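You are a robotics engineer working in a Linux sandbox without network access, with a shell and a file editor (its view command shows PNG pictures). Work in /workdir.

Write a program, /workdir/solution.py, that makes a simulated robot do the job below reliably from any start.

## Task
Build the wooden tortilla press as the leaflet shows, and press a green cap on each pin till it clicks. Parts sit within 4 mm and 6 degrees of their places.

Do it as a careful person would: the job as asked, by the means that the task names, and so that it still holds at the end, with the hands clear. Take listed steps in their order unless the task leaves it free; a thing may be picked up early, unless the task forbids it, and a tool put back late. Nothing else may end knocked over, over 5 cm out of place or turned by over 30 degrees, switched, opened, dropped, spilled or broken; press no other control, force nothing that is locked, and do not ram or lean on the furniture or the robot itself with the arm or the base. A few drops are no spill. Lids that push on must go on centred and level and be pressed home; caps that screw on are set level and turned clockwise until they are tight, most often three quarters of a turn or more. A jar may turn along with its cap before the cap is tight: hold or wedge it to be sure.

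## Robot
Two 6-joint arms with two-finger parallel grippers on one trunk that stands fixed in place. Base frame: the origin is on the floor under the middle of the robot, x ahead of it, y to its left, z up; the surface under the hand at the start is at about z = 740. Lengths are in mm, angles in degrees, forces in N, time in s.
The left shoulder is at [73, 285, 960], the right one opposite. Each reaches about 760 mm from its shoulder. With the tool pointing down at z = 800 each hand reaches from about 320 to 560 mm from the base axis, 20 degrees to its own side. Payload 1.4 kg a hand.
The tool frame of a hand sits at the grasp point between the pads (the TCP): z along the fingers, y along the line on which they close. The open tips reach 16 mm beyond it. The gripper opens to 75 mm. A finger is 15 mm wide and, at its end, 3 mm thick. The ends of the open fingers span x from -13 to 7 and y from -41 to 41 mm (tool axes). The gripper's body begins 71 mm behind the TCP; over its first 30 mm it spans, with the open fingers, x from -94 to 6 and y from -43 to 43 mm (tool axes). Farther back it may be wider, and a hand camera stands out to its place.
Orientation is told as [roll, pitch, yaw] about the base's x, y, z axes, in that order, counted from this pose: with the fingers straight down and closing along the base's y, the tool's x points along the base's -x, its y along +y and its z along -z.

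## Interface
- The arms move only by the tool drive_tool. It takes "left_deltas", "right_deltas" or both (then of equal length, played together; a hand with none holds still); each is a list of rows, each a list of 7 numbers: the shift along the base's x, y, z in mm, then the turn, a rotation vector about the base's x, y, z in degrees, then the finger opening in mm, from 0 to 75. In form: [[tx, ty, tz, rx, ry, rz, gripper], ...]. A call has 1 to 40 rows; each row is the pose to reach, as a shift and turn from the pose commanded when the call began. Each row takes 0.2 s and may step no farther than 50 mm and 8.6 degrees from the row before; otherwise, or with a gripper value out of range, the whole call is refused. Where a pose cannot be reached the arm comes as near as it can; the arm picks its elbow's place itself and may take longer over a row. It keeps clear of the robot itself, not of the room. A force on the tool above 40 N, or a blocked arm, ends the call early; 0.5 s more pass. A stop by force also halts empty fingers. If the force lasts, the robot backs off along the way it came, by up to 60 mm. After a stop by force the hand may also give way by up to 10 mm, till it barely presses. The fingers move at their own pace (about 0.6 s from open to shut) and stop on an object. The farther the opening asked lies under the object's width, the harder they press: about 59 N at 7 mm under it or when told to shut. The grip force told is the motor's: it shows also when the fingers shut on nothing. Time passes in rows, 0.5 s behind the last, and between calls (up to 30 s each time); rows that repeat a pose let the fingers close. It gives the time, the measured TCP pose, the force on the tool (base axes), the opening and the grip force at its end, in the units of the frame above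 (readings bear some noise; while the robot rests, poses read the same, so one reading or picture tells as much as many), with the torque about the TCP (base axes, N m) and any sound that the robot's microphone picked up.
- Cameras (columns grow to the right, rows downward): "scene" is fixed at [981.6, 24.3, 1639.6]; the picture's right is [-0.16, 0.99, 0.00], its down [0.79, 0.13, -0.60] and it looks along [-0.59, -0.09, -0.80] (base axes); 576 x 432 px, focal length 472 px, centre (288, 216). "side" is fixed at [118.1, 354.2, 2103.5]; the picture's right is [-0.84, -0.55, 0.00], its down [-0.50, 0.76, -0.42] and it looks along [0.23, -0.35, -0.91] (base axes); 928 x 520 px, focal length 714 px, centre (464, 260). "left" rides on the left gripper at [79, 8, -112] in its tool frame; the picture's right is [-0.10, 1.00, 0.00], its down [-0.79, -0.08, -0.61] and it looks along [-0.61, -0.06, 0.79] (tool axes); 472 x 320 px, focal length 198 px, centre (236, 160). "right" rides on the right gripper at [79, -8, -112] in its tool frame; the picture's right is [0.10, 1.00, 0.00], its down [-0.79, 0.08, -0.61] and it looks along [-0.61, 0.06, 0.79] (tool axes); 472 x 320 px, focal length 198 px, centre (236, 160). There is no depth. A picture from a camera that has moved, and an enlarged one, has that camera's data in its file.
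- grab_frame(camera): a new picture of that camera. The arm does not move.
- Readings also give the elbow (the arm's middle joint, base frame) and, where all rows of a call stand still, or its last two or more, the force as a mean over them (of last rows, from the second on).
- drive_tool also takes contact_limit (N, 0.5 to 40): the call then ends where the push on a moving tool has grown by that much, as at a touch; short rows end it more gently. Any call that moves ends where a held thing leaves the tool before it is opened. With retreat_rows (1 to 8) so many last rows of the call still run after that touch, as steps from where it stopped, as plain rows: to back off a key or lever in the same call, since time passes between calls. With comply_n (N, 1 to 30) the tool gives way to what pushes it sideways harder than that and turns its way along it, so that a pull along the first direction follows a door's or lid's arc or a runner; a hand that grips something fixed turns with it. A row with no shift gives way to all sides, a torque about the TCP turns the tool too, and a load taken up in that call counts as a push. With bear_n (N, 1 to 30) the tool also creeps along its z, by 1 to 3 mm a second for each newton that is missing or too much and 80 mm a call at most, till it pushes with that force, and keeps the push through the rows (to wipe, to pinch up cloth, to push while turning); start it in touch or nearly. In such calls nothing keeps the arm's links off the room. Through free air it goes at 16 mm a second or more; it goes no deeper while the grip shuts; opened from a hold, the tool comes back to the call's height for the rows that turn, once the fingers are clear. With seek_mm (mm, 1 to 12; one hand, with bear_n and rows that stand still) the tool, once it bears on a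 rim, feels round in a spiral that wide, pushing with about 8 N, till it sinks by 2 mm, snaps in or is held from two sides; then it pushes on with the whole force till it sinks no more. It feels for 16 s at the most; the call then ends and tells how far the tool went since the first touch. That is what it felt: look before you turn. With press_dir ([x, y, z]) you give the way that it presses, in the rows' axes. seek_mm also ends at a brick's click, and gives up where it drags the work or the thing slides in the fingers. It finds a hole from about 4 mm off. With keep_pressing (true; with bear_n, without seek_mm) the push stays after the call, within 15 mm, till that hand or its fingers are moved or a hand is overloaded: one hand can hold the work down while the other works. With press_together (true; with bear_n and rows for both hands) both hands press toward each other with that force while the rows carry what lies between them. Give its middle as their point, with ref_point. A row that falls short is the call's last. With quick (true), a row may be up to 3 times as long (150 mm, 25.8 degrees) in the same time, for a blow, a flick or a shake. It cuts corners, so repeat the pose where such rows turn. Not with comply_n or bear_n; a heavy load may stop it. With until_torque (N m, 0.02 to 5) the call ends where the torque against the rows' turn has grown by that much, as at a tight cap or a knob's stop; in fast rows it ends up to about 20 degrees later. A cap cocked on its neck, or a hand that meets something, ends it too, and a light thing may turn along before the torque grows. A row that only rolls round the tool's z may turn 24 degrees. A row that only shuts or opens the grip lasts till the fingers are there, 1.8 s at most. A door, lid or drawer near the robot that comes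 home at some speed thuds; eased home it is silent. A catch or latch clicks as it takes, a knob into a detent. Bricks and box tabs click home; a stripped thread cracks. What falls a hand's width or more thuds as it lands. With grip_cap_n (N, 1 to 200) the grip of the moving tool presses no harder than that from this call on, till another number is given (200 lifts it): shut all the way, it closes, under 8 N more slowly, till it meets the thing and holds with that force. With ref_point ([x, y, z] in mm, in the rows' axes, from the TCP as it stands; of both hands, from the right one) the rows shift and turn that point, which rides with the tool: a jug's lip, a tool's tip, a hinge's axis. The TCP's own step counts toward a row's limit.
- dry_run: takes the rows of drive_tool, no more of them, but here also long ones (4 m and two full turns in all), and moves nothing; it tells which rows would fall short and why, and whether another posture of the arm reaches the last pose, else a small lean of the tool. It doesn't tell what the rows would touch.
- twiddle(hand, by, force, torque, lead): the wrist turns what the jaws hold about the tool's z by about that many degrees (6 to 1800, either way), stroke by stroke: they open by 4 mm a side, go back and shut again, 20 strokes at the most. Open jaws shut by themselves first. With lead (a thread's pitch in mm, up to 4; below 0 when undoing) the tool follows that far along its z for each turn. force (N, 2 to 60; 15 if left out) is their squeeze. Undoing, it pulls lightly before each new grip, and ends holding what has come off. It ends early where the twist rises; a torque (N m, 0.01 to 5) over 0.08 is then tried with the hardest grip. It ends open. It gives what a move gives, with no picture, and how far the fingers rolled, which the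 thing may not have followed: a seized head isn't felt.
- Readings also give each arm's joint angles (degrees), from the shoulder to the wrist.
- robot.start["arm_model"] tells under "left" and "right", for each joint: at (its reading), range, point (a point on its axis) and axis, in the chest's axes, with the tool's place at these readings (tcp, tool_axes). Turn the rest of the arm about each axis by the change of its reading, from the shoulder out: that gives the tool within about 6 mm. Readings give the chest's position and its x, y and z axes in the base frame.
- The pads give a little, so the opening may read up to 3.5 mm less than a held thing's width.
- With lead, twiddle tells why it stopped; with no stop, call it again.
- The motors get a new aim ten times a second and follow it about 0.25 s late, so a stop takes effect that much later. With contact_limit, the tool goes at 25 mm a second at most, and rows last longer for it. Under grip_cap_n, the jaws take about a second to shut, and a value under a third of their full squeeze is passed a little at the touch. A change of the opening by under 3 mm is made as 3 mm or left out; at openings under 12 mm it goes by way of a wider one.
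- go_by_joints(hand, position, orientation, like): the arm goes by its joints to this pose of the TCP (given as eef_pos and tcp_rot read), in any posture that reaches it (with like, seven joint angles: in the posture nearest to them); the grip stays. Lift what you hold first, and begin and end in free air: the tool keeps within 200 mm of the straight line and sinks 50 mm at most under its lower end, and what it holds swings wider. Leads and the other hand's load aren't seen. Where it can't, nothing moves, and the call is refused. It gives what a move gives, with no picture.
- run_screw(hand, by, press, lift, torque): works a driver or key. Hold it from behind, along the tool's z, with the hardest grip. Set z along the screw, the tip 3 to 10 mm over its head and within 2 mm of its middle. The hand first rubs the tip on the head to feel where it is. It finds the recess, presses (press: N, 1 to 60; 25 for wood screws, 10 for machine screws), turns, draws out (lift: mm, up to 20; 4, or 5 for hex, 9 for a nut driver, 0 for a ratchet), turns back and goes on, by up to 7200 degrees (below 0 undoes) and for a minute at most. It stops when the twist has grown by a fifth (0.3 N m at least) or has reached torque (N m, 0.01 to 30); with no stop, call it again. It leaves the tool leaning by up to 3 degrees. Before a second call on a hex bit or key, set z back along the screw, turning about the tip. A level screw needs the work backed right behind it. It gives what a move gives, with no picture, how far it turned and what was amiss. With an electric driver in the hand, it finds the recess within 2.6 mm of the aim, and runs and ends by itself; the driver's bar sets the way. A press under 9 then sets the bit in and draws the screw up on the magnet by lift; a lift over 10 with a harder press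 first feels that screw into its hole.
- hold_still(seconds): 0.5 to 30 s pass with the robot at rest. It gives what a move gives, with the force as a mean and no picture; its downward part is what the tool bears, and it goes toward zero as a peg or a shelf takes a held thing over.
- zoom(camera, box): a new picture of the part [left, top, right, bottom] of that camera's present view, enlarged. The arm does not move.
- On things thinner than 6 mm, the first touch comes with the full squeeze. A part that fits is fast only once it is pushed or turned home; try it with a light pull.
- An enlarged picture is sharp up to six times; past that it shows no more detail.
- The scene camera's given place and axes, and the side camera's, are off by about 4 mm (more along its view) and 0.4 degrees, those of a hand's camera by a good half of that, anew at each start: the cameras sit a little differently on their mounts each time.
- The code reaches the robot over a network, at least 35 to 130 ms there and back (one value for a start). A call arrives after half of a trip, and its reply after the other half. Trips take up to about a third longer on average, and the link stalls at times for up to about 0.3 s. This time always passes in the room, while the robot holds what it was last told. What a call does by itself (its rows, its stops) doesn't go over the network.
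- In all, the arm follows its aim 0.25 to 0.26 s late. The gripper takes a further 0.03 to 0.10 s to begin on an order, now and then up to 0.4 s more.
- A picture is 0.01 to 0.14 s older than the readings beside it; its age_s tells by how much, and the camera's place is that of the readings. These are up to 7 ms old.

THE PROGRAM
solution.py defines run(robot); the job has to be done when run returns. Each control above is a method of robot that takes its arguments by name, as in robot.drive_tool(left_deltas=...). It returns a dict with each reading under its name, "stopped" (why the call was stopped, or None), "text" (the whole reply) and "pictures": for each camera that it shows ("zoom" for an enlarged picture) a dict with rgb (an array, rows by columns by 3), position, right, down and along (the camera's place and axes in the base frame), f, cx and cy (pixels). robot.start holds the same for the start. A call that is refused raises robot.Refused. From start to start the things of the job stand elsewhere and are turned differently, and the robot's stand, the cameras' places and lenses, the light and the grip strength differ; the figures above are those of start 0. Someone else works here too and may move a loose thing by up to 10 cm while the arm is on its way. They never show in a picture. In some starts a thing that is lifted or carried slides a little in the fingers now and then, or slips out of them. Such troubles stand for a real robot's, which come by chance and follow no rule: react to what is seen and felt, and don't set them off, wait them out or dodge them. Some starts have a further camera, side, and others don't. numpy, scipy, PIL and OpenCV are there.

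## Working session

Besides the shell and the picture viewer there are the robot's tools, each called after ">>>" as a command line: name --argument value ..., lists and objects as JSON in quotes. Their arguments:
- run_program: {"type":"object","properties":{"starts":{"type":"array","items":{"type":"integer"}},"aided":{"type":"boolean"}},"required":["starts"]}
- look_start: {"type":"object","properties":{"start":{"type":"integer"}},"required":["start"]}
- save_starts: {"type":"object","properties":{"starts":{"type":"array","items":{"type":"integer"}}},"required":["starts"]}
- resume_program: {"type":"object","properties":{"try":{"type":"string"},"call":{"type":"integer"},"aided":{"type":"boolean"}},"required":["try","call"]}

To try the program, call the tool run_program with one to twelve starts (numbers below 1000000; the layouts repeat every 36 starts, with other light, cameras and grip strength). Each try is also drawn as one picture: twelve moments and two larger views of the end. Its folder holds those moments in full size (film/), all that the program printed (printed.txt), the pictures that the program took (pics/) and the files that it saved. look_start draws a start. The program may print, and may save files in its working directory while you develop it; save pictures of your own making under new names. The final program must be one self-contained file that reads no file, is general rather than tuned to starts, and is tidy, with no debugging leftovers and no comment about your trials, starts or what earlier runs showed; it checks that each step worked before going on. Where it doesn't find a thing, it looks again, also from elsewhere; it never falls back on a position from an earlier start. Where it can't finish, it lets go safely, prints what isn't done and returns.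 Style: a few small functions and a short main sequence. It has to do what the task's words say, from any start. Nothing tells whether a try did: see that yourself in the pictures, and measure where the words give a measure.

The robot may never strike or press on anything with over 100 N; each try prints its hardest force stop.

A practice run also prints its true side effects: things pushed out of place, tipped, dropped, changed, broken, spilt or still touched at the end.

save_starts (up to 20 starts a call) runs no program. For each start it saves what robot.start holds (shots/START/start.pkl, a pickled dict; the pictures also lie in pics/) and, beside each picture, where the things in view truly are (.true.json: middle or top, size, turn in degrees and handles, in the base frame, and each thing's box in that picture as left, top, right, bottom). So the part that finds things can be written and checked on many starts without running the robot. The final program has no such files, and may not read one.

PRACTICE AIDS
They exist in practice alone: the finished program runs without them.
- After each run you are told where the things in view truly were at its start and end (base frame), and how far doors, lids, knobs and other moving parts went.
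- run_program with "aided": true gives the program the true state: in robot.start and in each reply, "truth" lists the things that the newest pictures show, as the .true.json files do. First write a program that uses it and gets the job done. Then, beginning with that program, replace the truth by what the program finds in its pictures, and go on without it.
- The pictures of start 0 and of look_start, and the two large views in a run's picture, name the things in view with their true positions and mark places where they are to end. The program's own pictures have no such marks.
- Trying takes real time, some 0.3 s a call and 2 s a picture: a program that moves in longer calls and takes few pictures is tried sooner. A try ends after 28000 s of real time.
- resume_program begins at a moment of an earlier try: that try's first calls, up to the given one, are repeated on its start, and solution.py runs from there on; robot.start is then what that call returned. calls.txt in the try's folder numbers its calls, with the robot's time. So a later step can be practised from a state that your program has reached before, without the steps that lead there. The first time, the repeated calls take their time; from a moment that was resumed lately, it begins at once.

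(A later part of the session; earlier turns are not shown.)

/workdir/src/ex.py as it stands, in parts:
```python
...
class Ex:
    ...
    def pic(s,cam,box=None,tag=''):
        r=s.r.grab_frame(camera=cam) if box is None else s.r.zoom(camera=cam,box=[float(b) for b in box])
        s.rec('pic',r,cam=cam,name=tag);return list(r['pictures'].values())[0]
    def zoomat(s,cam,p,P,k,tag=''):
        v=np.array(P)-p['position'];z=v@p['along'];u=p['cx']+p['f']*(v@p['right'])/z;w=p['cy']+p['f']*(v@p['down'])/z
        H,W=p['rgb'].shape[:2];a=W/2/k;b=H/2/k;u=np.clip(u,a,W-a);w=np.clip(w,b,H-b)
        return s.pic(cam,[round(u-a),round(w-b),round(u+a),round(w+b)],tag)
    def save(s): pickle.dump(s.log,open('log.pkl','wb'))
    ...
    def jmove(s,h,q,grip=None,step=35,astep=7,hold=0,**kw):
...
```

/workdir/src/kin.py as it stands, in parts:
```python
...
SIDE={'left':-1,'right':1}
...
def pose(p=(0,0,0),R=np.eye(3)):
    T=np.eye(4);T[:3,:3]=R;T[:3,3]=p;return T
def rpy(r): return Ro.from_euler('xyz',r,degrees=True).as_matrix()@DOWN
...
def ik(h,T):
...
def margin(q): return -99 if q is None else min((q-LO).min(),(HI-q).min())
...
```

View /workdir/m.png

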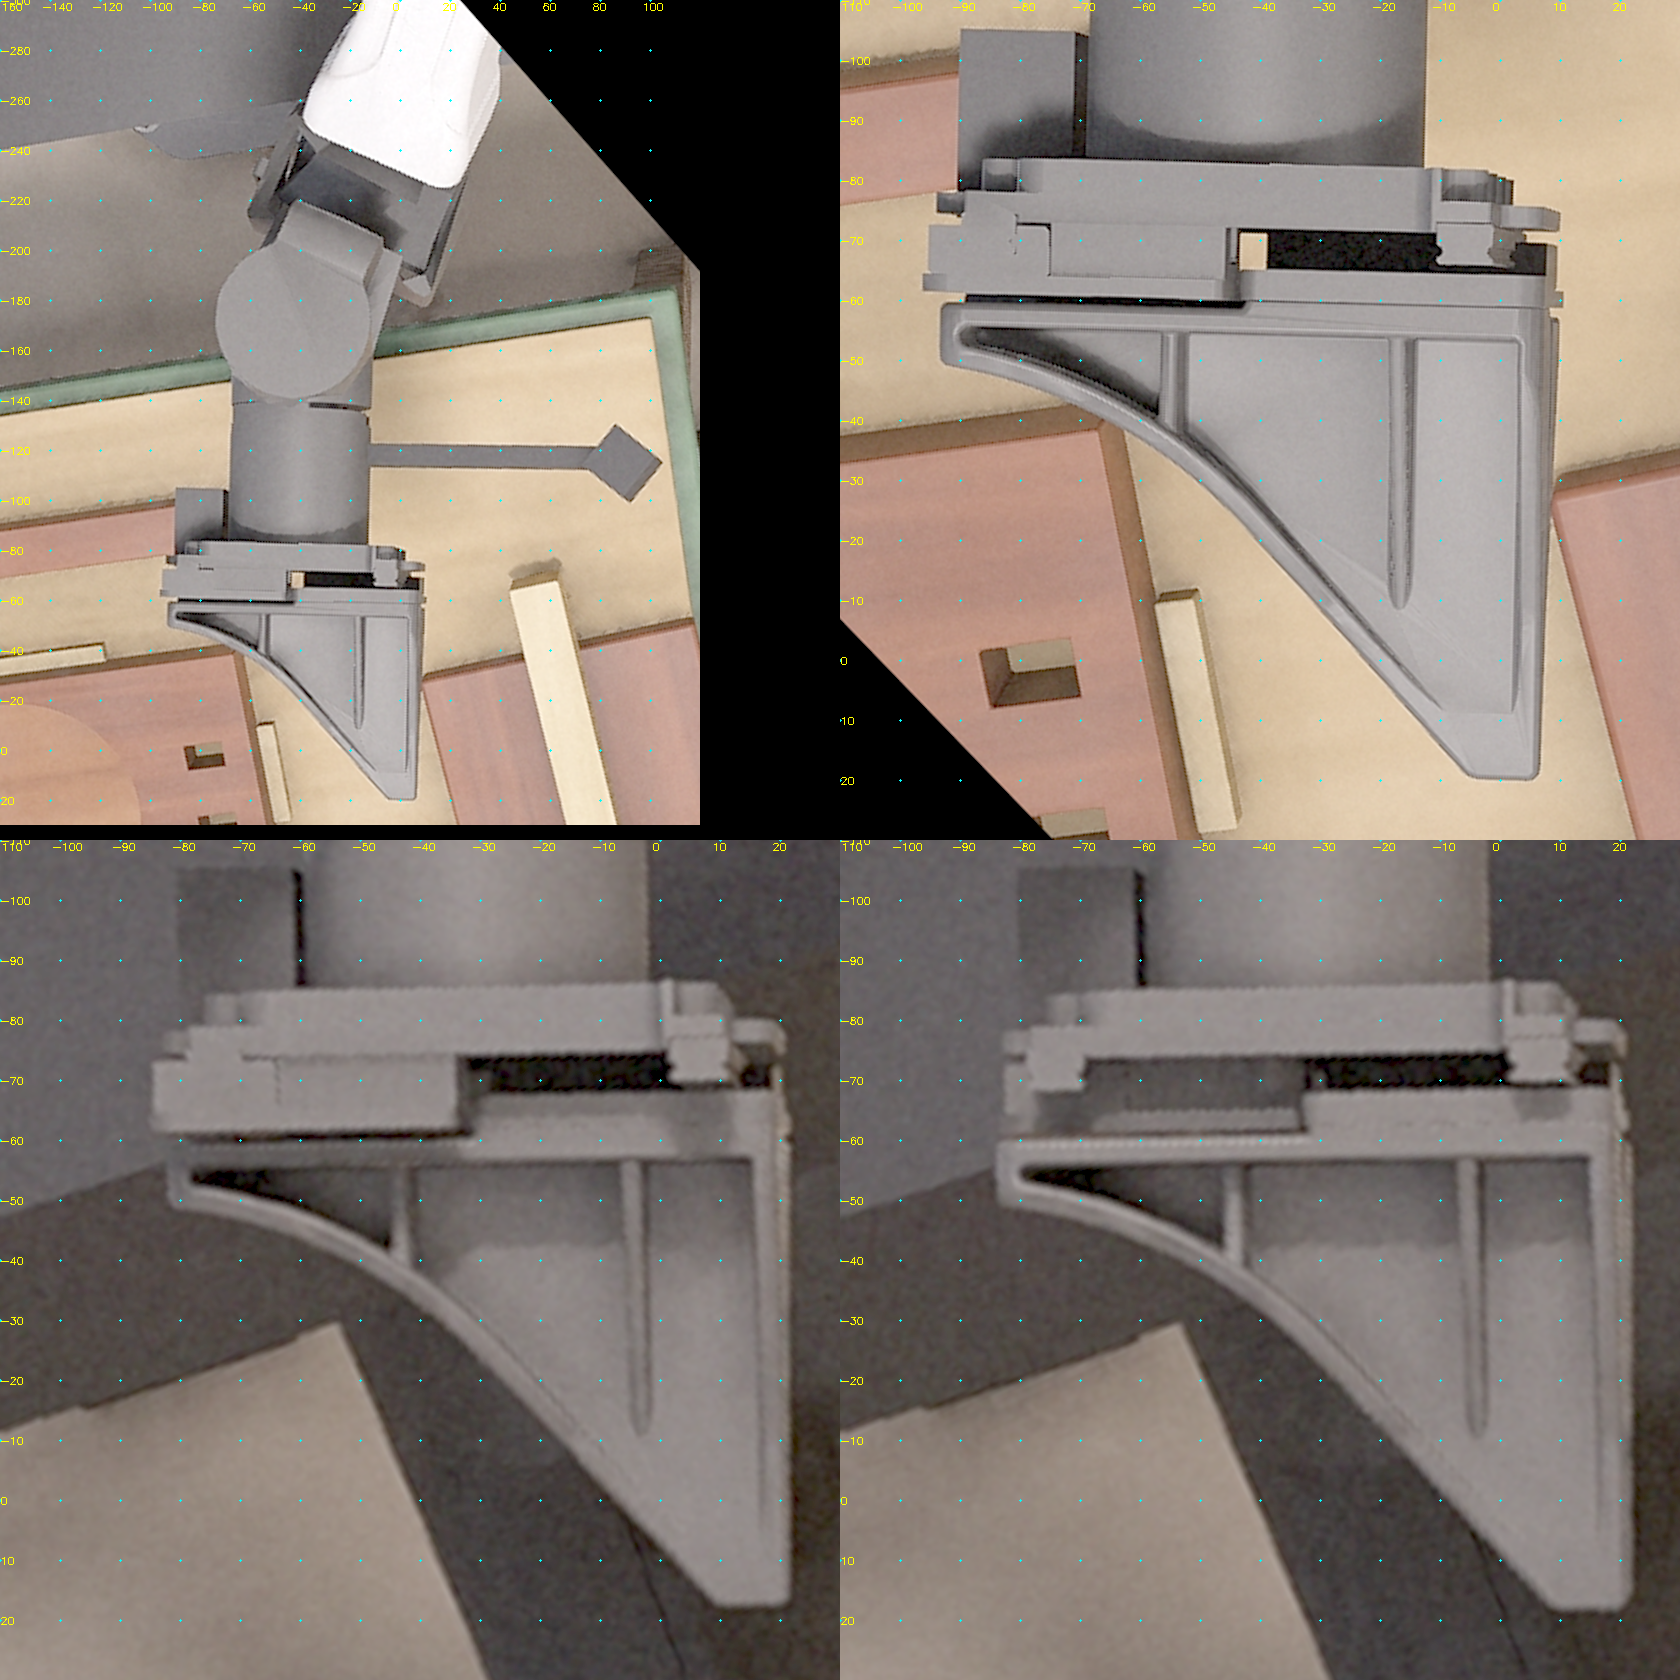

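```bash
cd /workdir; ls -la; ls runs; cat src/kin.py; cat src/ex.py
```

```text
total 6180
drwxr-xr-x  7 agent agent    4096 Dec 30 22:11 .
drwxr-xr-x 22 root  root     4096 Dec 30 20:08 ..
-rw-r--r--  1 agent agent    1041 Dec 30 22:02 an1.py
-rw-r--r--  1 agent agent    1490 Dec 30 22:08 an2.py
-rw-r--r--  1 agent agent    1782 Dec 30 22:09 an3.py
-rw-r--r--  1 agent agent    1377 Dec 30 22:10 an4.py
-rw-r--r--  1 agent agent     980 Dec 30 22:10 an5.py
-rw-r--r--  1 agent agent  261119 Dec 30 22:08 cal0.pkl
-rw-r--r--  1 agent agent  265329 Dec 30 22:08 cal1.pkl
-rw-r--r--  1 agent agent  263938 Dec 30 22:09 cal2.pkl
-rw-r--r--  1 agent agent  263040 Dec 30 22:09 cal4.pkl
-rw-r--r--  1 agent agent     457 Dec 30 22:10 cams0.pkl
-rw-r--r--  1 agent agent     351 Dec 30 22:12 grip.py
-rw-r--r--  1 agent agent    1061 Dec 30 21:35 kin0.py
-rw-r--r--  1 agent agent     691 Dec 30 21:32 lst.py
-rw-r--r--  1 agent agent 2418549 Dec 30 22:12 m.png
-rw-r--r--  1 agent agent 2735131 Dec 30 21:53 m1.png
-rw-r--r--  1 agent agent     689 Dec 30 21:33 mont.py
drwxr-xr-x  2 agent agent    4096 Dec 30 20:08 pics
-rw-r--r--  1 agent agent    1638 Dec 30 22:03 rect.py
drwxr-xr-x 10 agent agent    4096 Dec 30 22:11 runs
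drwxr-xr-x 26 agent agent    4096 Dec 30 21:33 shots
-rw-r--r--  1 agent agent     608 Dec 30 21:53 showlog.py
-rw-r--r--  1 agent agent    8176 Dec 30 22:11 solution.py
drwxr-xr-x  2 agent agent    4096 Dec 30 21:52 src
drwxr-xr-x  3 agent agent    4096 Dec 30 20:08 start0
-rw-r--r--  1 agent agent    1624 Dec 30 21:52 t1.py
-rw-r--r--  1 agent agent    1246 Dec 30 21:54 t2.py
-rw-r--r--  1 agent agent    1457 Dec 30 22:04 t3.py
-rw-r--r--  1 agent agent    2918 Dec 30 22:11 t4.py
-rw-r--r--  1 agent agent    7359 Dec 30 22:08 vis0.py
001_start0
004_start0
005_start0
006_start0
006_start1
006_start2
006_start4
007_start0
import numpy as np
from scipy.spatial.transform import Rotation as Ro
DOWN=np.diag([-1.,1,-1])
SIDE={'left':-1,'right':1}
LO=np.array([-148,-88,2,-88,2,-118.]);HI=np.array([173,118,175,88,178,118.])
def rot(v): return Ro.from_rotvec(np.radians(v)).as_matrix()
def rv(R): return np.degrees(Ro.from_matrix(R).as_rotvec())
def pose(p=(0,0,0),R=np.eye(3)):
    T=np.eye(4);T[:3,:3]=R;T[:3,3]=p;return T
def rpy(r): return Ro.from_euler('xyz',r,degrees=True).as_matrix()@DOWN
def inv(T): return pose(-T[:3,:3].T@T[:3,3],T[:3,:3].T)
def app(T,p): return np.asarray(p,float)@T[:3,:3].T+T[:3,3]
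def frames(h,q):
    s=SIDE[h]
    steps=[((60,-300*s,960),(0,0,s*q[0])),((20,0,0),(0,q[1],0)),((0,0,264),(0,q[2],0)),((-60,0,245),(0,q[3],0)),((0,0,74),(s*(q[4]-90),0,0)),((0,0,0),(0,0,s*q[5])),((44,0,166.3),(0,0,0))]
    T=np.eye(4);out=[]
    for p,r in steps:
        T=T@pose(p,rot(r));out.append(T)
    return out
def fk(h,q): return frames(h,q)[-1]
def ik(h,T):
    s=SIDE[h];R=T[:3,:3]
    W=app(T,(-44,0,-166.3))-(60,-300*s,960)
    a=np.arctan2(W[1],W[0]);M=rot((0,0,-np.degrees(a)))@R
    b=np.arcsin(-M[1,2]);p=np.arctan2(M[0,2],M[2,2])%(2*np.pi);c=np.arctan2(M[1,0],M[1,1])
    r=np.hypot(W[0],W[1])-20-74*np.sin(p);z=W[2]-74*np.cos(p)
    L=np.hypot(60,245);k=(r*r+z*z-264**2-L*L)/(2*264*L)
    if abs(k)>1: return None
    e=np.arccos(k);q2=np.arctan2(r,z)-np.arctan2(L*np.sin(e),264+L*k);q3=e+np.arctan2(60,245)
    return np.degrees([s*a,q2,q3,p-q2-q3,s*b+np.pi/2,s*c])
def margin(q): return -99 if q is None else min((q-LO).min(),(HI-q).min())
def jac(h,q):
    F=frames(h,q);s=SIDE[h];p=F[-1][:3,3]
    ax=[F[0][:3,2]*s,F[1][:3,1],F[2][:3,1],F[3][:3,1],F[4][:3,0]*s,F[5][:3,2]*s]
    return np.array([np.r_[np.cross(a,p-F[i][:3,3]),a] for i,a in enumerate(ax)]).T
def qfine(h,r):
    q0=np.delete(np.array(r[h+'_joint angles']),2);T=pose(r[h+'_eef_pos'],rpy(r[h+'_tcp_rot']));C=pose(np.array(r['chest position'])-(0,0,960),np.array(r['chest axes']).T)
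    F=frames(h,q0);J=jac(h,q0);k=np.pi/180
    A=np.vstack([np.eye(6)/0.03,J[:3]*k/0.07,J[3:]/0.03])
    b=np.r_[np.zeros(6),(T[:3,3]-F[-1][:3,3])/0.07,rv(T[:3,:3]@F[-1][:3,:3].T)/0.03]
    return q0+np.linalg.lstsq(A,b,rcond=None)[0]
import pickle
class Ex:
    def __init__(s,robot):
        s.r=robot;s.last=robot.start;s.cmd={h:s.meas(h) for h in SIDE};s.grip={h:75 for h in SIDE};s.log=[]
    def meas(s,h): return pose(s.last[h+'_eef_pos'],rpy(s.last[h+'_tcp_rot']))
    def q(s,h): return np.delete(np.array(s.last[h+'_joint angles']),2)
    def rec(s,tag,r,**k):
        s.log.append(dict(tag=tag,r=r,last={k:v for k,v in s.last.items() if k!='pictures'},cmd=dict(s.cmd),**k))
    def move(s,h,T,grip=None,step=30,astep=6,hold=0,quiet=False,**kw):
        if grip is not None: s.grip[h]=grip
        while True:
            C=s.cmd[h];d=T[:3,3]-C[:3,3];w=rv(T[:3,:3]@C[:3,:3].T)
            n=int(max(1,np.ceil(np.linalg.norm(d)/step),np.ceil(np.linalg.norm(w)/astep)));m=min(n,40-hold)
            rows=[[*map(float,d*i/n),*map(float,w*i/n),s.grip[h]] for i in range(1,m+1)];rows+=[rows[-1]]*hold
            r=s.r.drive_tool(**{h+'_deltas':rows},**kw);s.last=r
            s.cmd[h]=pose(C[:3,3]+d*m/n,rot(w*m/n)@C[:3,:3]);s.rec('move',r,h=h)
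            M=s.meas(h)
            if not quiet: print(h,'err',np.round(M[:3,3]-s.cmd[h][:3,3],1),np.round(rv(M[:3,:3]@s.cmd[h][:3,:3].T),1),'q',s.q(h),'F',r[h+'_force'],'w',r[h+'_width'],r['stopped'],list(r.get('pictures',{})))
            if m==n or r['stopped']: return r
    def pic(s,cam,box=None,tag=''):
        r=s.r.grab_frame(camera=cam) if box is None else s.r.zoom(camera=cam,box=[float(b) for b in box])
        s.rec('pic',r,cam=cam,name=tag);return list(r['pictures'].values())[0]
    def zoomat(s,cam,p,P,k,tag=''):
        v=np.array(P)-p['position'];z=v@p['along'];u=p['cx']+p['f']*(v@p['right'])/z;w=p['cy']+p['f']*(v@p['down'])/z
        H,W=p['rgb'].shape[:2];a=W/2/k;b=H/2/k;u=np.clip(u,a,W-a);w=np.clip(w,b,H-b)
        return s.pic(cam,[round(u-a),round(w-b),round(u+a),round(w+b)],tag)
    def save(s): pickle.dump(s.log,open('log.pkl','wb'))
    def jpath(s,h,qs,grip=None,hold=0,**kw):
        if grip is not None: s.grip[h]=grip
        C=s.cmd[h];rows=[]
        for q in qs:
            T=fk(h,q);rows.append([*map(float,T[:3,3]-C[:3,3]),*map(float,rv(T[:3,:3]@C[:3,:3].T)),s.grip[h]])
        rows+=[rows[-1]]*hold
        r=s.r.drive_tool(**{h+'_deltas':rows},**kw);s.last=r;s.cmd[h]=T;s.rec('move',r,h=h,qc=np.array(qs[-1]))
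        x=[l for l in r['text'].split('\n') if not l.startswith(('left_','right_','chest','time')) and 'joints allow' not in l]
        if x or r['stopped']: print('  !',x,r['stopped'])
        return r
    def jmove(s,h,q,grip=None,step=35,astep=7,hold=0,**kw):
        q0=ik(h,s.cmd[h]);n=1
        while True:
            qs=[q0+(q-q0)*i/n for i in range(n+1)];F=[fk(h,x) for x in qs]
            if all(np.linalg.norm(a[:3,3]-b[:3,3])<step and np.linalg.norm(rv(a[:3,:3]@b[:3,:3].T))<astep for a,b in zip(F,F[1:])): break
            n+=1
        qs=qs[1:]
        while qs:
            r=s.jpath(h,qs[:35],grip,hold if len(qs)<=35 else 0,**kw);qs=qs[35:]
        return r
def bedof(robot):
    return np.array([t['centre'] for t in robot.start['truth'] if t['name']=='press bed'][0])
```

```bash
cd /workdir; cat vis0.py; cat t4.py; cat showlog.py; cat an4.py; cat rect.py; cat mont.py
```

```text
import sys,pickle,cv2,numpy as np
sys.path.insert(0,'src')
from kin import *
from mont import mont
np.set_printoptions(precision=2,suppress=True,linewidth=170)
def boxedges(lo,hi,inset=0.3):
    lo=np.array(lo,float)+inset;hi=np.array(hi,float)-inset;out=[]
    for a in range(3):
        b,c=(a+1)%3,(a+2)%3
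        for u in (lo,hi):
            for v in (lo,hi):
                p=np.zeros(3);p[b]=u[b];p[c]=v[c];q=p.copy();p[a]=lo[a];q[a]=hi[a];out.append((p,q))
    return out
def loop(P): P=np.array(P,float);return list(zip(P,np.roll(P,-1,0)))
def rectz(x,y,a,b,z): return loop([(x-a,y-b,z),(x+a,y-b,z),(x+a,y+b,z),(x-a,y+b,z)])
def ring(c,r,ax,n=16,ph=0):
    t=(np.arange(n)+ph)*2*np.pi/n;P=np.zeros((n,3));P[:,(ax+1)%3]=r*np.cos(t);P[:,(ax+2)%3]=r*np.sin(t);return loop(P+c)
class Shape:
    def __init__(s,boxes,edges,step=2.,ns=None):
        s.boxes=np.array(boxes,float).reshape(-1,2,3);P=[];D=[];I=[];Rr=[];s.ns=[]
        for i,e in enumerate(edges):
            a,b=np.array(e[0],float),np.array(e[1],float);L=np.linalg.norm(b-a);n=max(1,int(round(L/step))) if ns is None else ns[i];s.ns.append(n)
            P.append(a+(b-a)*((np.arange(n)+.5)/n)[:,None]);D.append(np.tile((b-a)/L,(n,1)));I+=[i]*n;Rr+=[e[2] if len(e)>2 else 0]*n
        s.P=np.vstack(P);s.D=np.vstack(D);s.I=np.array(I);s.R=np.array(Rr,float)
class View:
    def __init__(s,p):
        s.rgb=p['rgb'];s.f,s.c=p['f'],np.array([p['cx'],p['cy']]);s.size=np.array(s.rgb.shape[1::-1])
        s.T=pose(p['position'],Ro.from_matrix(np.array([p['right'],p['down'],p['along']]).T).as_matrix());s.T0=s.T.copy()
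        s.img=cv2.GaussianBlur(s.rgb.astype(np.float32),(0,0),0.7)
    def proj(s,P):
        Q=(P-s.T[:3,3])@s.T[:3,:3];z=np.maximum(Q[...,2],1);return s.f*Q[...,:2]/z[...,None]+s.c,z
def hidden(eye,P,things,shrink=0.5):
    h=np.zeros(len(P),bool)
    for sh,T in things:
        Ti=inv(T);o=app(Ti,eye);d=app(Ti,P)-o;d=np.where(abs(d)<1e-9,1e-9,d)
        a=(sh.boxes[:,0]+shrink-o)[:,None]/d;b=(sh.boxes[:,1]-shrink-o)[:,None]/d
        t0=np.minimum(a,b).max(-1);t1=np.maximum(a,b).min(-1);h|=((t0<t1)&(t0<1)&(t1>0)).any(0)
    return h
def place(v,sh,T,idx=slice(None)):
    P=app(T,sh.P[idx]);D=sh.D[idx]@T[:3,:3].T;N=np.cross(D,P-v.T[:3,3]);L=np.linalg.norm(N,axis=1)
    N/=L[:,None];P=P+N*sh.R[idx,None];u,z=v.proj(P);n=N@v.T[:3,:2];n/=np.linalg.norm(n,axis=1)[:,None]
    return P,u,z,n,L/z
def samples(v,sh,T,things,gap=5):
    P,u,z,n,sl=place(v,sh,T)
    k=np.flatnonzero((u>6).all(1)&(u<v.size-6).all(1)&(z>20)&(sl>0.2))
    key=(u[k]//gap).astype(int)@(1,1000)+sh.I[k]*1000000;k=k[np.unique(key,return_index=True)[1]]
    return k[~hidden(v.T[:3,3],P[k],things)]
def profile(v,u,n,R):
    o=np.arange(-R-1,R+1.1,0.5);t=np.c_[-n[:,1],n[:,0]]
    m=(u[:,None]+o[None,:,None]*n[:,None]-0.5).astype(np.float32)
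    I=sum(cv2.remap(v.img,(m+(k*t[:,None]).astype(np.float32)),None,cv2.INTER_LINEAR,borderMode=cv2.BORDER_REPLICATE) for k in (-1.5,0,1.5))/3
    d=(I[:,2:]-I[:,:-2]);mean=cv2.blur(I,(13,1))[:,1:-1]+12
    g=d/mean;l=g.mean(-1,keepdims=True)
    return o[1:-1],np.sqrt(l[...,0]**2+3*((g-l)**2).sum(-1))
def peaks(o,G,K=3,thr=0.025):
    c=G[:,1:-1];ok=(c>G[:,:-2])&(c>=G[:,2:])&(c>thr);S=np.where(ok,c,0)
    j=np.argsort(-S,1)[:,:K];i=np.arange(len(G))[:,None];s=S[i,j]
    a,b,cc=G[i,j],G[i,j+1],G[i,j+2];den=a-2*b+cc;off=np.where(den<-1e-9,0.5*(a-cc)/np.minimum(den,-1e-9),0)
    return o[j+1]+0.5*np.clip(off,-1,1),s
def nudge(T,x,c): R=rot(x[3:]);return pose(R@(T[:3,3]-c)+c+x[:3],R@T[:3,:3])
def fitcam(views,things,targets,sigmas,prior=(8,3),ret=False):
    v0=views[0];c=v0.T[:3,3].copy();x=np.zeros(6);base=[v.T.copy() for v in views]
    for sg in sigmas:
        Js=[];Ds=[];Ss=[];Sg=[];meta=[]
        for v in views:
            for ti,(sh,T) in enumerate(targets):
                k=samples(v,sh,T,things)
                if not len(k): continue
                P,u,z,n,_=place(v,sh,T,k);s=max(sg*v.f/57.3,0.7)
                o,G=profile(v,u,n,int(3*s+1));d,st=peaks(o,G,3 if s<3 else 6);d=np.pad(d,((0,0),(0,6-d.shape[1])));st=np.pad(st,((0,0),(0,6-st.shape[1])))
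                g=(np.c_[n,-((u-v.c)*n).sum(1)/v.f]*(v.f/z)[:,None])@v.T[:3,:3].T
                Js.append(-np.c_[g,np.cross(P-v.T[:3,3],g)*np.pi/180]);Ds.append(d);Ss.append(st);Sg.append(np.full(len(k),s));meta.append((v,ti,k,u,n,z))
        J,Dd,S,s=np.vstack(Js),np.vstack(Ds),np.vstack(Ss),np.concatenate(Sg);S=S/(S+0.12);dx=np.zeros(6);Pi=np.diag(1/np.repeat(prior,3)**2.)
        for it in range(6):
            r=Dd-(J@dx)[:,None];w=S*np.exp(-0.5*(r/s[:,None])**2);w/=w.sum(1,keepdims=True)+0.08
            W=w.sum(1)/s**2*0.3;t=(w*Dd).sum(1)/np.maximum(w.sum(1),1e-9)
            H=(J.T*W)@J+Pi;dx=np.linalg.solve(H,J.T@(W*t)-Pi@x)
        x=x+dx
        for v,b in zip(views,base): v.T=nudge(b,x,c)
    res=t-J@dx
    if ret: return meta,t,w.sum(1)
    return w.sum(1).mean(),np.sqrt((w.sum(1)*res**2).sum()/w.sum()),np.linalg.inv(H),len(t)
def coarse(v,things,targets,R=26):
    U=[];N=[]
    for sh,T in targets:
        k=samples(v,sh,T,things);P,u,z,n,_=place(v,sh,T,k);U.append(u);N.append(n)
    best=(0,);I=np.log(v.img+12);gx=cv2.Sobel(I,-1,1,0)/8;gy=cv2.Sobel(I,-1,0,1)/8
    Pw=np.vstack([app(T,sh.P[samples(v,sh,T,things)]) for sh,T in targets]);N=np.vstack(N)
    maps=[]
    for b in range(8):
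        a=b*np.pi/8;g=np.linalg.norm(gx*np.cos(a)+gy*np.sin(a),axis=-1);h=np.linalg.norm(-gx*np.sin(a)+gy*np.cos(a),axis=-1);g=np.maximum(g-h,0)
        maps.append(cv2.GaussianBlur(cv2.dilate(g/(g+0.1),np.ones((3,3))),(0,0),1.5))
    maps=np.array(maps);b=np.round(np.arctan2(N[:,1],N[:,0])/np.pi*8).astype(int)%8
    Q=(Pw-v.T[:3,3])@v.T[:3,:3];Q=Q[::2];b=b[::2]
    g=np.array(np.meshgrid(np.arange(-8,8.1,.7),np.arange(-8,8.1,.7),np.arange(-7.5,7.6,1.5))).reshape(3,-1).T
    Rs=Ro.from_rotvec(np.radians(g)).as_matrix().astype(np.float32);X=Q.astype(np.float32)@Rs
    u=np.clip(v.f*X[...,:2]/X[...,2:]+v.c,0,v.size-1).astype(int);sc=maps[b,u[...,1],u[...,0]].mean(1)
    v.T=v.T@pose(R=Rs[sc.argmax()]);return sc.max()
def draw(v,things,targets,sc=1,gap=5):
    im=cv2.resize(v.rgb,None,fx=sc,fy=sc,interpolation=cv2.INTER_CUBIC)
    for sh,T in targets:
        k=samples(v,sh,T,things,gap);u=place(v,sh,T,k)[1]*sc
        im[u[:,1].astype(int),u[:,0].astype(int)]=(0,255,255)
    return im
def pics(run):
    L=pickle.load(open(f'runs/{run}/log.pkl','rb'));out=[];mv={}
    for l in L:
        if l['tag']=='move': mv[l['h']]=l
        if l['tag']=='pic':
            p=list(l['r']['pictures'].values())[0];p['last']=l['last'];p['cam']=l['cam'];p['name']=l['name'];p['cmd']=l['cmd'];out.append(p)
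    return out
def bedshape(d,ns=None):
    E=boxedges((-80,-140,0),(80,140,28),d['in'])
    for x in(-1,1):
        for y in(-1,1): E+=rectz(x*d['mx'],y*d['my'],d['ma'],d['mb'],27.8)
    E+=ring((0,0,28.1),d['cr'],2,72)
    return Shape([(-80,-140,0),(80,140,28)],E,1.5,ns)
D0=dict(mx=21.8,my=112,ma=7.6,mb=11.6,cr=67.5,**{'in':0.4})
BOARD=Shape([(-230,-400,-12),(100,400,0)],boxedges((-230,-400,-12),(100,400,0),0.3),4)
def gripboxes(w):
    B=[[(-100,-62,-135),(8,62,-68)],[(-80,-35,-260),(-10,35,-130)]]
    for s in(-1,1):
        for z0,z1,x0,t in((0,18,-14,5),(-20,0,-22,10),(-45,-20,-45,20),(-71,-45,-95,30)):
            y=sorted([s*(w/2-2),s*(w/2+t)]);B.append([(x0,y[0],z0),(9,y[1],z1)])
    s=Shape(B,[((0,0,0),(0,0,1))]);return s
def run(robot):
    e=Ex(robot);B=np.array([542,-95,752.])
    park={h:np.array([-25,-10,100,70,90,0.]) for h in SIDE}
    try:
        for h in SIDE: e.jmove(h,park[h])
        sc=robot.start['pictures']['scene'];sd=robot.start['pictures']['side']
        for cam,cp in (('side',sd),('scene',sc)):
            best=None
            for P in [np.array([x,y,z]) for x in(400,480,560) for y in(0,100,200) for z in (980,1080,1180)]:
                v=P-cp['position'];v/=np.linalg.norm(v)
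                for a in range(0,360,10):
                    z=np.cross(v,(0,0,1));z/=np.linalg.norm(z);z=rot(v*a)@z
                    for sg in(1,-1):
                        T=pose(P,np.array([np.cross(sg*v,z),sg*v,z]).T);m=margin(ik('left',T))
                        if best is None or m>best[0]: best=(m,T)
            print(best)
            e.jmove('left',ik('left',best[1]),grip=0,hold=5)
            for g in (0,20):
                e.jmove('left',ik('left',best[1]),grip=g,hold=5)
                e.zoomat(cam,cp,app(e.meas('left'),(-10,0,-110)),1.7 if cam=='side' else 1.0,'sideview');e.zoomat(cam,cp,app(e.meas('left'),(-20,0,-40)),4 if cam=='side' else 2.5,'sideview')
        e.jmove('left',park['left'],grip=75)
        def look(h,c,R,pts):
            T=pose(np.array(c)-R@(79,0,-112),R);q=ik(h,T);print(h,np.round(q),T[:3,3].round())
            if margin(q)<3: print('skip');return
            e.jmove(h,q,hold=2);p=e.pic(h,None,'wide')
            for nm,P,k in pts: e.zoomat(h,p,P,k,nm)
        look('right',(290,-340,1000),rpy((0,-5,0)),[('cap',(386,-305,762),6),('cap',(386,-375,762),6),('pin',(485,-305,762),4),('tall',(381,-235,800),2.5)])
        look('right',(470,-420,990),rpy((25,0,70)),[('cap',(386,-305,762),6),('pin',(485,-305,762),4),('tall',(381,-235,800),3)])
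        look('right',(440,-320,960),rpy((0,-25,0)),[('short',(625,-337,790),4),('tall',(625,-265,800),4),('rack',(592,-300,766),2.5),('rack',(592,-420,766),2.5)])
        look('right',(250,-130,990),rpy((0,-10,10)),[('lever',(387,-140,764),4),('lever',(387,-24,764),1.5),('tall',(381,-235,800),3),('short',(323,-274,790),3)])
        e.jmove('right',park['right'])
        look('left',(470,60,950),rpy((30,-10,70)),[('lid',(460,225,790),4),('lid',(560,231,780),1.8),('lid',(630,235,790),4)])
        look('left',(330,231,960),rpy((0,-20,0)),[('lid',(460,225,790),4),('lid',(560,231,780),2)])
        look('left',(470,380,950),rpy((-30,-10,-70)),[('lid',(460,225,790),4),('lid',(560,231,780),1.8),('lid',(630,235,790),4)])
        look('left',(300,60,990),rpy((0,-10,-10)),[('lever',(387,100,764),4),('lever',(387,-24,764),1.5),('mort',(542,17,780),5)])
        e.jmove('left',park['left'])
        for cam,cp in (('side',sd),('scene',sc)):
            e.pic(cam,None,'wide')
            for nm,P,k in [('lid',(545,231,775),3.5),('lever',(387,-24,764),3.5),('leaflet',(831,-162,873),1.6)]: e.zoomat(cam,cp,P,k,nm)
    finally: e.save()
import sys,pickle,cv2,numpy as np
from mont import mont
L=pickle.load(open(sys.argv[1]+'/log.pkl','rb'))
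pics=[l for l in L if l['tag']=='pic']
idx=eval('list('+sys.argv[3]+')') if len(sys.argv)>3 else range(len(pics))
sc=float(sys.argv[4]) if len(sys.argv)>4 else 1
ims=[]
for i in idx:
    l=pics[i];im=list(l['r']['pictures'].values())[0]['rgb'].copy()
    if sc!=1: im=cv2.resize(im,None,fx=sc,fy=sc,interpolation=cv2.INTER_CUBIC if sc>1 else cv2.INTER_AREA)
    cv2.putText(im,f"{i} {l['cam']} {l['name']}",(5,18),0,0.55,(255,255,0),1);ims.append(im)
mont(ims,int(sys.argv[2]),'m.png');print(len(pics))
from an3 import *
import sys
for s in (0,1,2,4):
    data,_=pickle.load(open(f'cal{s}.pkl','rb'))
    for h in SIDE:
        D=[d for d in data if d['h']==h and d['fit'][0]>0.72]
        for d in D: d['g']=grav(h,d['q']);d['e']=ik(h,d['cmd'])-d['q'];d['mount']=inv(fk(h,d['q']))@d['T0']
        m=D[0]['mount']
        for d in D: d['mount']=m
        for use in ['mg','mgB','mgBb','mgBs','mgBt','mgbstB']:
            def raw(x): return np.array([np.r_[d['T'][:3,3]-(T:=model(h,d,x,use))[:3,3],rv(d['T'][:3,:3]@T[:3,:3].T)] for d in D])
            Wt=np.array([np.linalg.inv(np.linalg.cholesky(d['cov']+np.diag(np.repeat([.2,.03],3)**2))) for d in D])
            pr=np.r_[[3]*6,[2.5]*3,[.3]*3,[2]*3,[.5]*3,[.5]*6,[.3]*6,[1]*6,[.5]*6]
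            f=lambda x:np.r_[np.einsum('nij,nj->ni',Wt,raw(x)).ravel(),x/pr]
            x=np.zeros(42);f0=f(x);J=np.array([(f(x+1e-3*e)-f0)/1e-3 for e in np.eye(42)]).T
            for it in range(4): x=x-np.linalg.lstsq(J,f(x),rcond=None)[0]
            R=raw(x)
            # error at tcp
            E=np.array([(d['T']@inv(m))[:3,3]-(model(h,d,x,use)@inv(m))[:3,3] for d in D])
            print(s,h,use.ljust(7),'rms',R.std(0),'tcp',E.std(0),'chi',round(np.sqrt((f(x)**2).mean()),2))
            if use=='mgbstB' : print('     dq',x[:6],'mount',x[6:12],'base',x[12:18],'\n     g',x[18:24],'b',x[24:30],'\n     s',x[30:36],'t',x[36:])
import sys,pickle,cv2,numpy as np
sys.path.insert(0,'src')
from kin import *
from mont import mont
def proj(p,P):
    v=np.array(P,float)-p['position'];z=v@p['along'];return np.stack([p['cx']+p['f']*(v@p['right'])/z,p['cy']+p['f']*(v@p['down'])/z],-1)
def rect(p,O,U,V,ur,vr,s,grid=10,gam=0.7):
    u=np.arange(ur[0],ur[1],1/s);v=np.arange(vr[0],vr[1],1/s)
    P=np.array(O,float)+u[None,:,None]*np.array(U)+v[:,None,None]*np.array(V)
    m=(proj(p,P)-0.5).astype(np.float32)
    im=cv2.remap(p['rgb'],m[...,0],m[...,1],cv2.INTER_CUBIC);im=(255*(im/255.)**gam).astype(np.uint8)
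    for a in np.arange(np.ceil(ur[0]/grid)*grid,ur[1],grid):
        for b in np.arange(np.ceil(vr[0]/grid)*grid,vr[1],grid):
            cv2.circle(im,(int(round((a-ur[0])*s)),int(round((b-vr[0])*s))),1,(0,255,255),-1)
        cv2.putText(im,str(int(a)),(int((a-ur[0])*s)-8,10),0,0.35,(255,255,0),1)
    for b in np.arange(np.ceil(vr[0]/grid)*grid,vr[1],grid): cv2.putText(im,str(int(b)),(0,int((b-vr[0])*s)+4),0,0.35,(255,255,0),1)
    return im
def pics(run):
    L=pickle.load(open(f'runs/{run}/log.pkl','rb'))
    out=[]
    for l in L:
        if l['tag']=='pic':
            p=list(l['r']['pictures'].values())[0];p['last']=l['last'];p['cam']=l['cam'];p['name']=l['name'];out.append(p)
    return out
if __name__=='__main__':
    P=pics('004_start0')
    ims=[rect(P[1],(542,-95,780),(0,1,0),(1,0,0),(-160,-60),(-50,50),8),
     rect(P[3],(542,-95,780),(0,1,0),(1,0,0),(60,160),(-50,50),8),
     rect(P[5],(618,-265,752),(0,1,0),(0,0,-1),(-50,50),(-110,10),7),
     rect(P[9],(485,-305,762),(0,1,0),(1,0,0),(-90,20),(-60,60),7)]
    mont(ims,2,'m.png')
import sys,pickle,numpy as np,cv2
from PIL import Image
def mont(ims,cols,out,w=None):
    h=max(i.shape[0] for i in ims); w=max(i.shape[1] for i in ims)
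    rows=(len(ims)+cols-1)//cols
    M=np.zeros((rows*h,cols*w,3),np.uint8)
    for k,i in enumerate(ims):
        M[k//cols*h:k//cols*h+i.shape[0],k%cols*w:k%cols*w+i.shape[1]]=i
    Image.fromarray(M).save(out)
if __name__=='__main__':
    cam=sys.argv[1]; ims=[]
    for s in sys.argv[3:]:
        st=pickle.load(open(f'shots/{s}/start.pkl','rb'))
        if cam in st['pictures']:
            im=st['pictures'][cam]['rgb'].copy(); cv2.putText(im,s,(5,25),0,0.8,(255,255,0),2); ims.append(im)
    mont(ims,int(sys.argv[2]),'m.png')
```

View /workdir/start0/pics/000_scene.png

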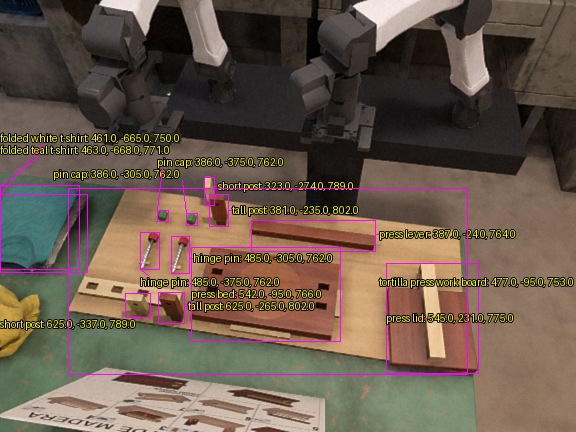

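```bash
cd /workdir; cat shots/0/pics/000_scene.true.json | head -c 3500; echo; cat > t5.py <<'EOF'
def run(robot):
    e=Ex(robot)
    park={h:np.array([-25,-10,100,70,90,0.]) for h in SIDE}
    try:
        for h in SIDE: e.jmove(h,park[h])
        sc=robot.start['pictures']['scene'];sd=robot.start['pictures']['side']
        def look(h,c,R,pts):
            T=pose(np.array(c)-R@(79,0,-112),R);q=ik(h,T)
            if margin(q)<3: print('skip',c);return
            e.jmove(h,q,hold=2);p=e.pic(h,None,'wide')
            for nm,P,k in pts: e.zoomat(h,p,P,k,nm)
        look('left',(420,90,950),rpy((30,-10,50)),[('lid',(460,225,790),4),('lid',(560,231,780),1.8),('lid',(630,235,790),4)])
        look('left',(300,231,960),rpy((0,-10,0)),[('lid',(460,225,790),4),('lid',(560,231,780),2)])
        look('left',(440,380,950),rpy((-30,-10,-70)),[('lid',(460,225,790),4),('lid',(560,231,780),1.8),('lid',(630,235,790),4)])
        look('left',(480,420,880),rpy((-35,0,-90)),[('lid',(460,225,790),4),('lid',(560,231,780),1.8),('lid',(630,235,790),4)])
        look('left',(240,60,940),rpy((0,-10,-10)),[('lever',(387,100,764),4),('lever',(387,-24,764),1.5),('mort',(542,17,780),5)])
        e.jmove('left',park['left'])
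        for cam,cp in (('side',sd),('scene',sc)):
            e.pic(cam,None,'wide')
            for nm,P,k in [('lid',(545,231,775),3.5),('lever',(387,-24,764),3.5),('leaflet',(831,-162,873),1.6)]: e.zoomat(cam,cp,P,k,nm)
    finally: e.save()
EOF
cat src/kin.py src/ex.py t5.py > solution.py
```

```text
{"time_s": 0.0, "things": [{"name": "short post", "centre": [323.0, -274.0, 789.0], "size": [32.0, 14.0, 75.0], "yaw": -169.0, "tilt": 0, "foot_top_z": [752.0, 827.0], "box": [204, 177, 214, 205]}, {"name": "short post", "centre": [625.0, -337.0, 789.0], "size": [32.0, 14.0, 75.0], "yaw": -86.0, "tilt": 0, "foot_top_z": [752.0, 827.0], "box": [125, 293, 150, 317]}, {"name": "tall post", "centre": [381.0, -235.0, 802.0], "size": [32.0, 14.0, 100.0], "yaw": -84.0, "tilt": 0, "foot_top_z": [752.0, 852.0], "box": [209, 194, 228, 226]}, {"name": "tall post", "centre": [625.0, -265.0, 802.0], "size": [32.0, 14.0, 100.0], "yaw": 90.0, "tilt": 0, "foot_top_z": [752.0, 852.0], "box": [158, 292, 184, 323]}, {"name": "press lid", "centre": [545.0, 231.0, 775.0], "size": [207.0, 160.0, 46.0], "yaw": 5.0, "tilt": 0, "foot_top_z": [752.0, 798.0], "box": [386, 263, 478, 373]}, {"name": "press lever", "centre": [387.0, -24.0, 764.0], "size": [277.0, 28.0, 24.0], "yaw": -90.0, "tilt": 0, "foot_top_z": [752.0, 776.0], "box": [251, 220, 375, 251]}, {"name": "hinge pin", "centre": [485.0, -305.0, 762.0], "size": [20.0, 20.0, 88.0], "yaw": -90.0, "tilt": 90, "foot_top_z": [752.0, 772.0], "box": [171, 236, 189, 273]}, {"name": "hinge pin", "centre": [485.0, -375.0, 762.0], "size": [20.0, 20.0, 88.0], "yaw": -90.0, "tilt": 90, "foot_top_z": [752.0, 772.0], "box": [140, 232, 159, 269]}, {"name": "pin cap", "centre": [386.0, -305.0, 762.0], "size": [20.0, 20.0, 19.0], "yaw": -90.0, "tilt": 90,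 "foot_top_z": [752.0, 772.0], "box": [186, 213, 197, 225]}, {"name": "pin cap", "centre": [386.0, -375.0, 762.0], "size": [20.0, 20.0, 19.0], "yaw": -90.0, "tilt": 90, "foot_top_z": [752.0, 772.0], "box": [157, 210, 168, 221]}, {"name": "tortilla press work board", "centre": [477.0, -95.0, 753.0], "size": [800.0, 330.0, 26.0], "yaw": -90.0, "tilt": 0, "foot_top_z": [740.0, 766.0], "box": [68, 188, 467, 374]}, {"name": "press bed", "centre": [542.0, -95.0, 766.0], "size": [280.0, 160.0, 28.0], "yaw": -90.0, "tilt": 0, "foot_top_z": [752.0, 780.0], "box": [191, 247, 340, 341]}, {"name": "folded teal t-shirt", "centre": [463.0, -668.0, 771.0], "size": [189.0, 229.0, 21.0], "yaw": -89.0, "tilt": 0, "foot_top_z": [761.0, 782.0], "box": [0, 185, 79, 269]}, {"name": "folded white t-shirt", "centre": [461.0, -665.0, 750.0], "size": [189.0, 229.0, 21.0], "yaw": -91.0, "tilt": 0, "foot_top_z": [738.0, 762.0], "box": [0, 194, 87, 272]}]}
```

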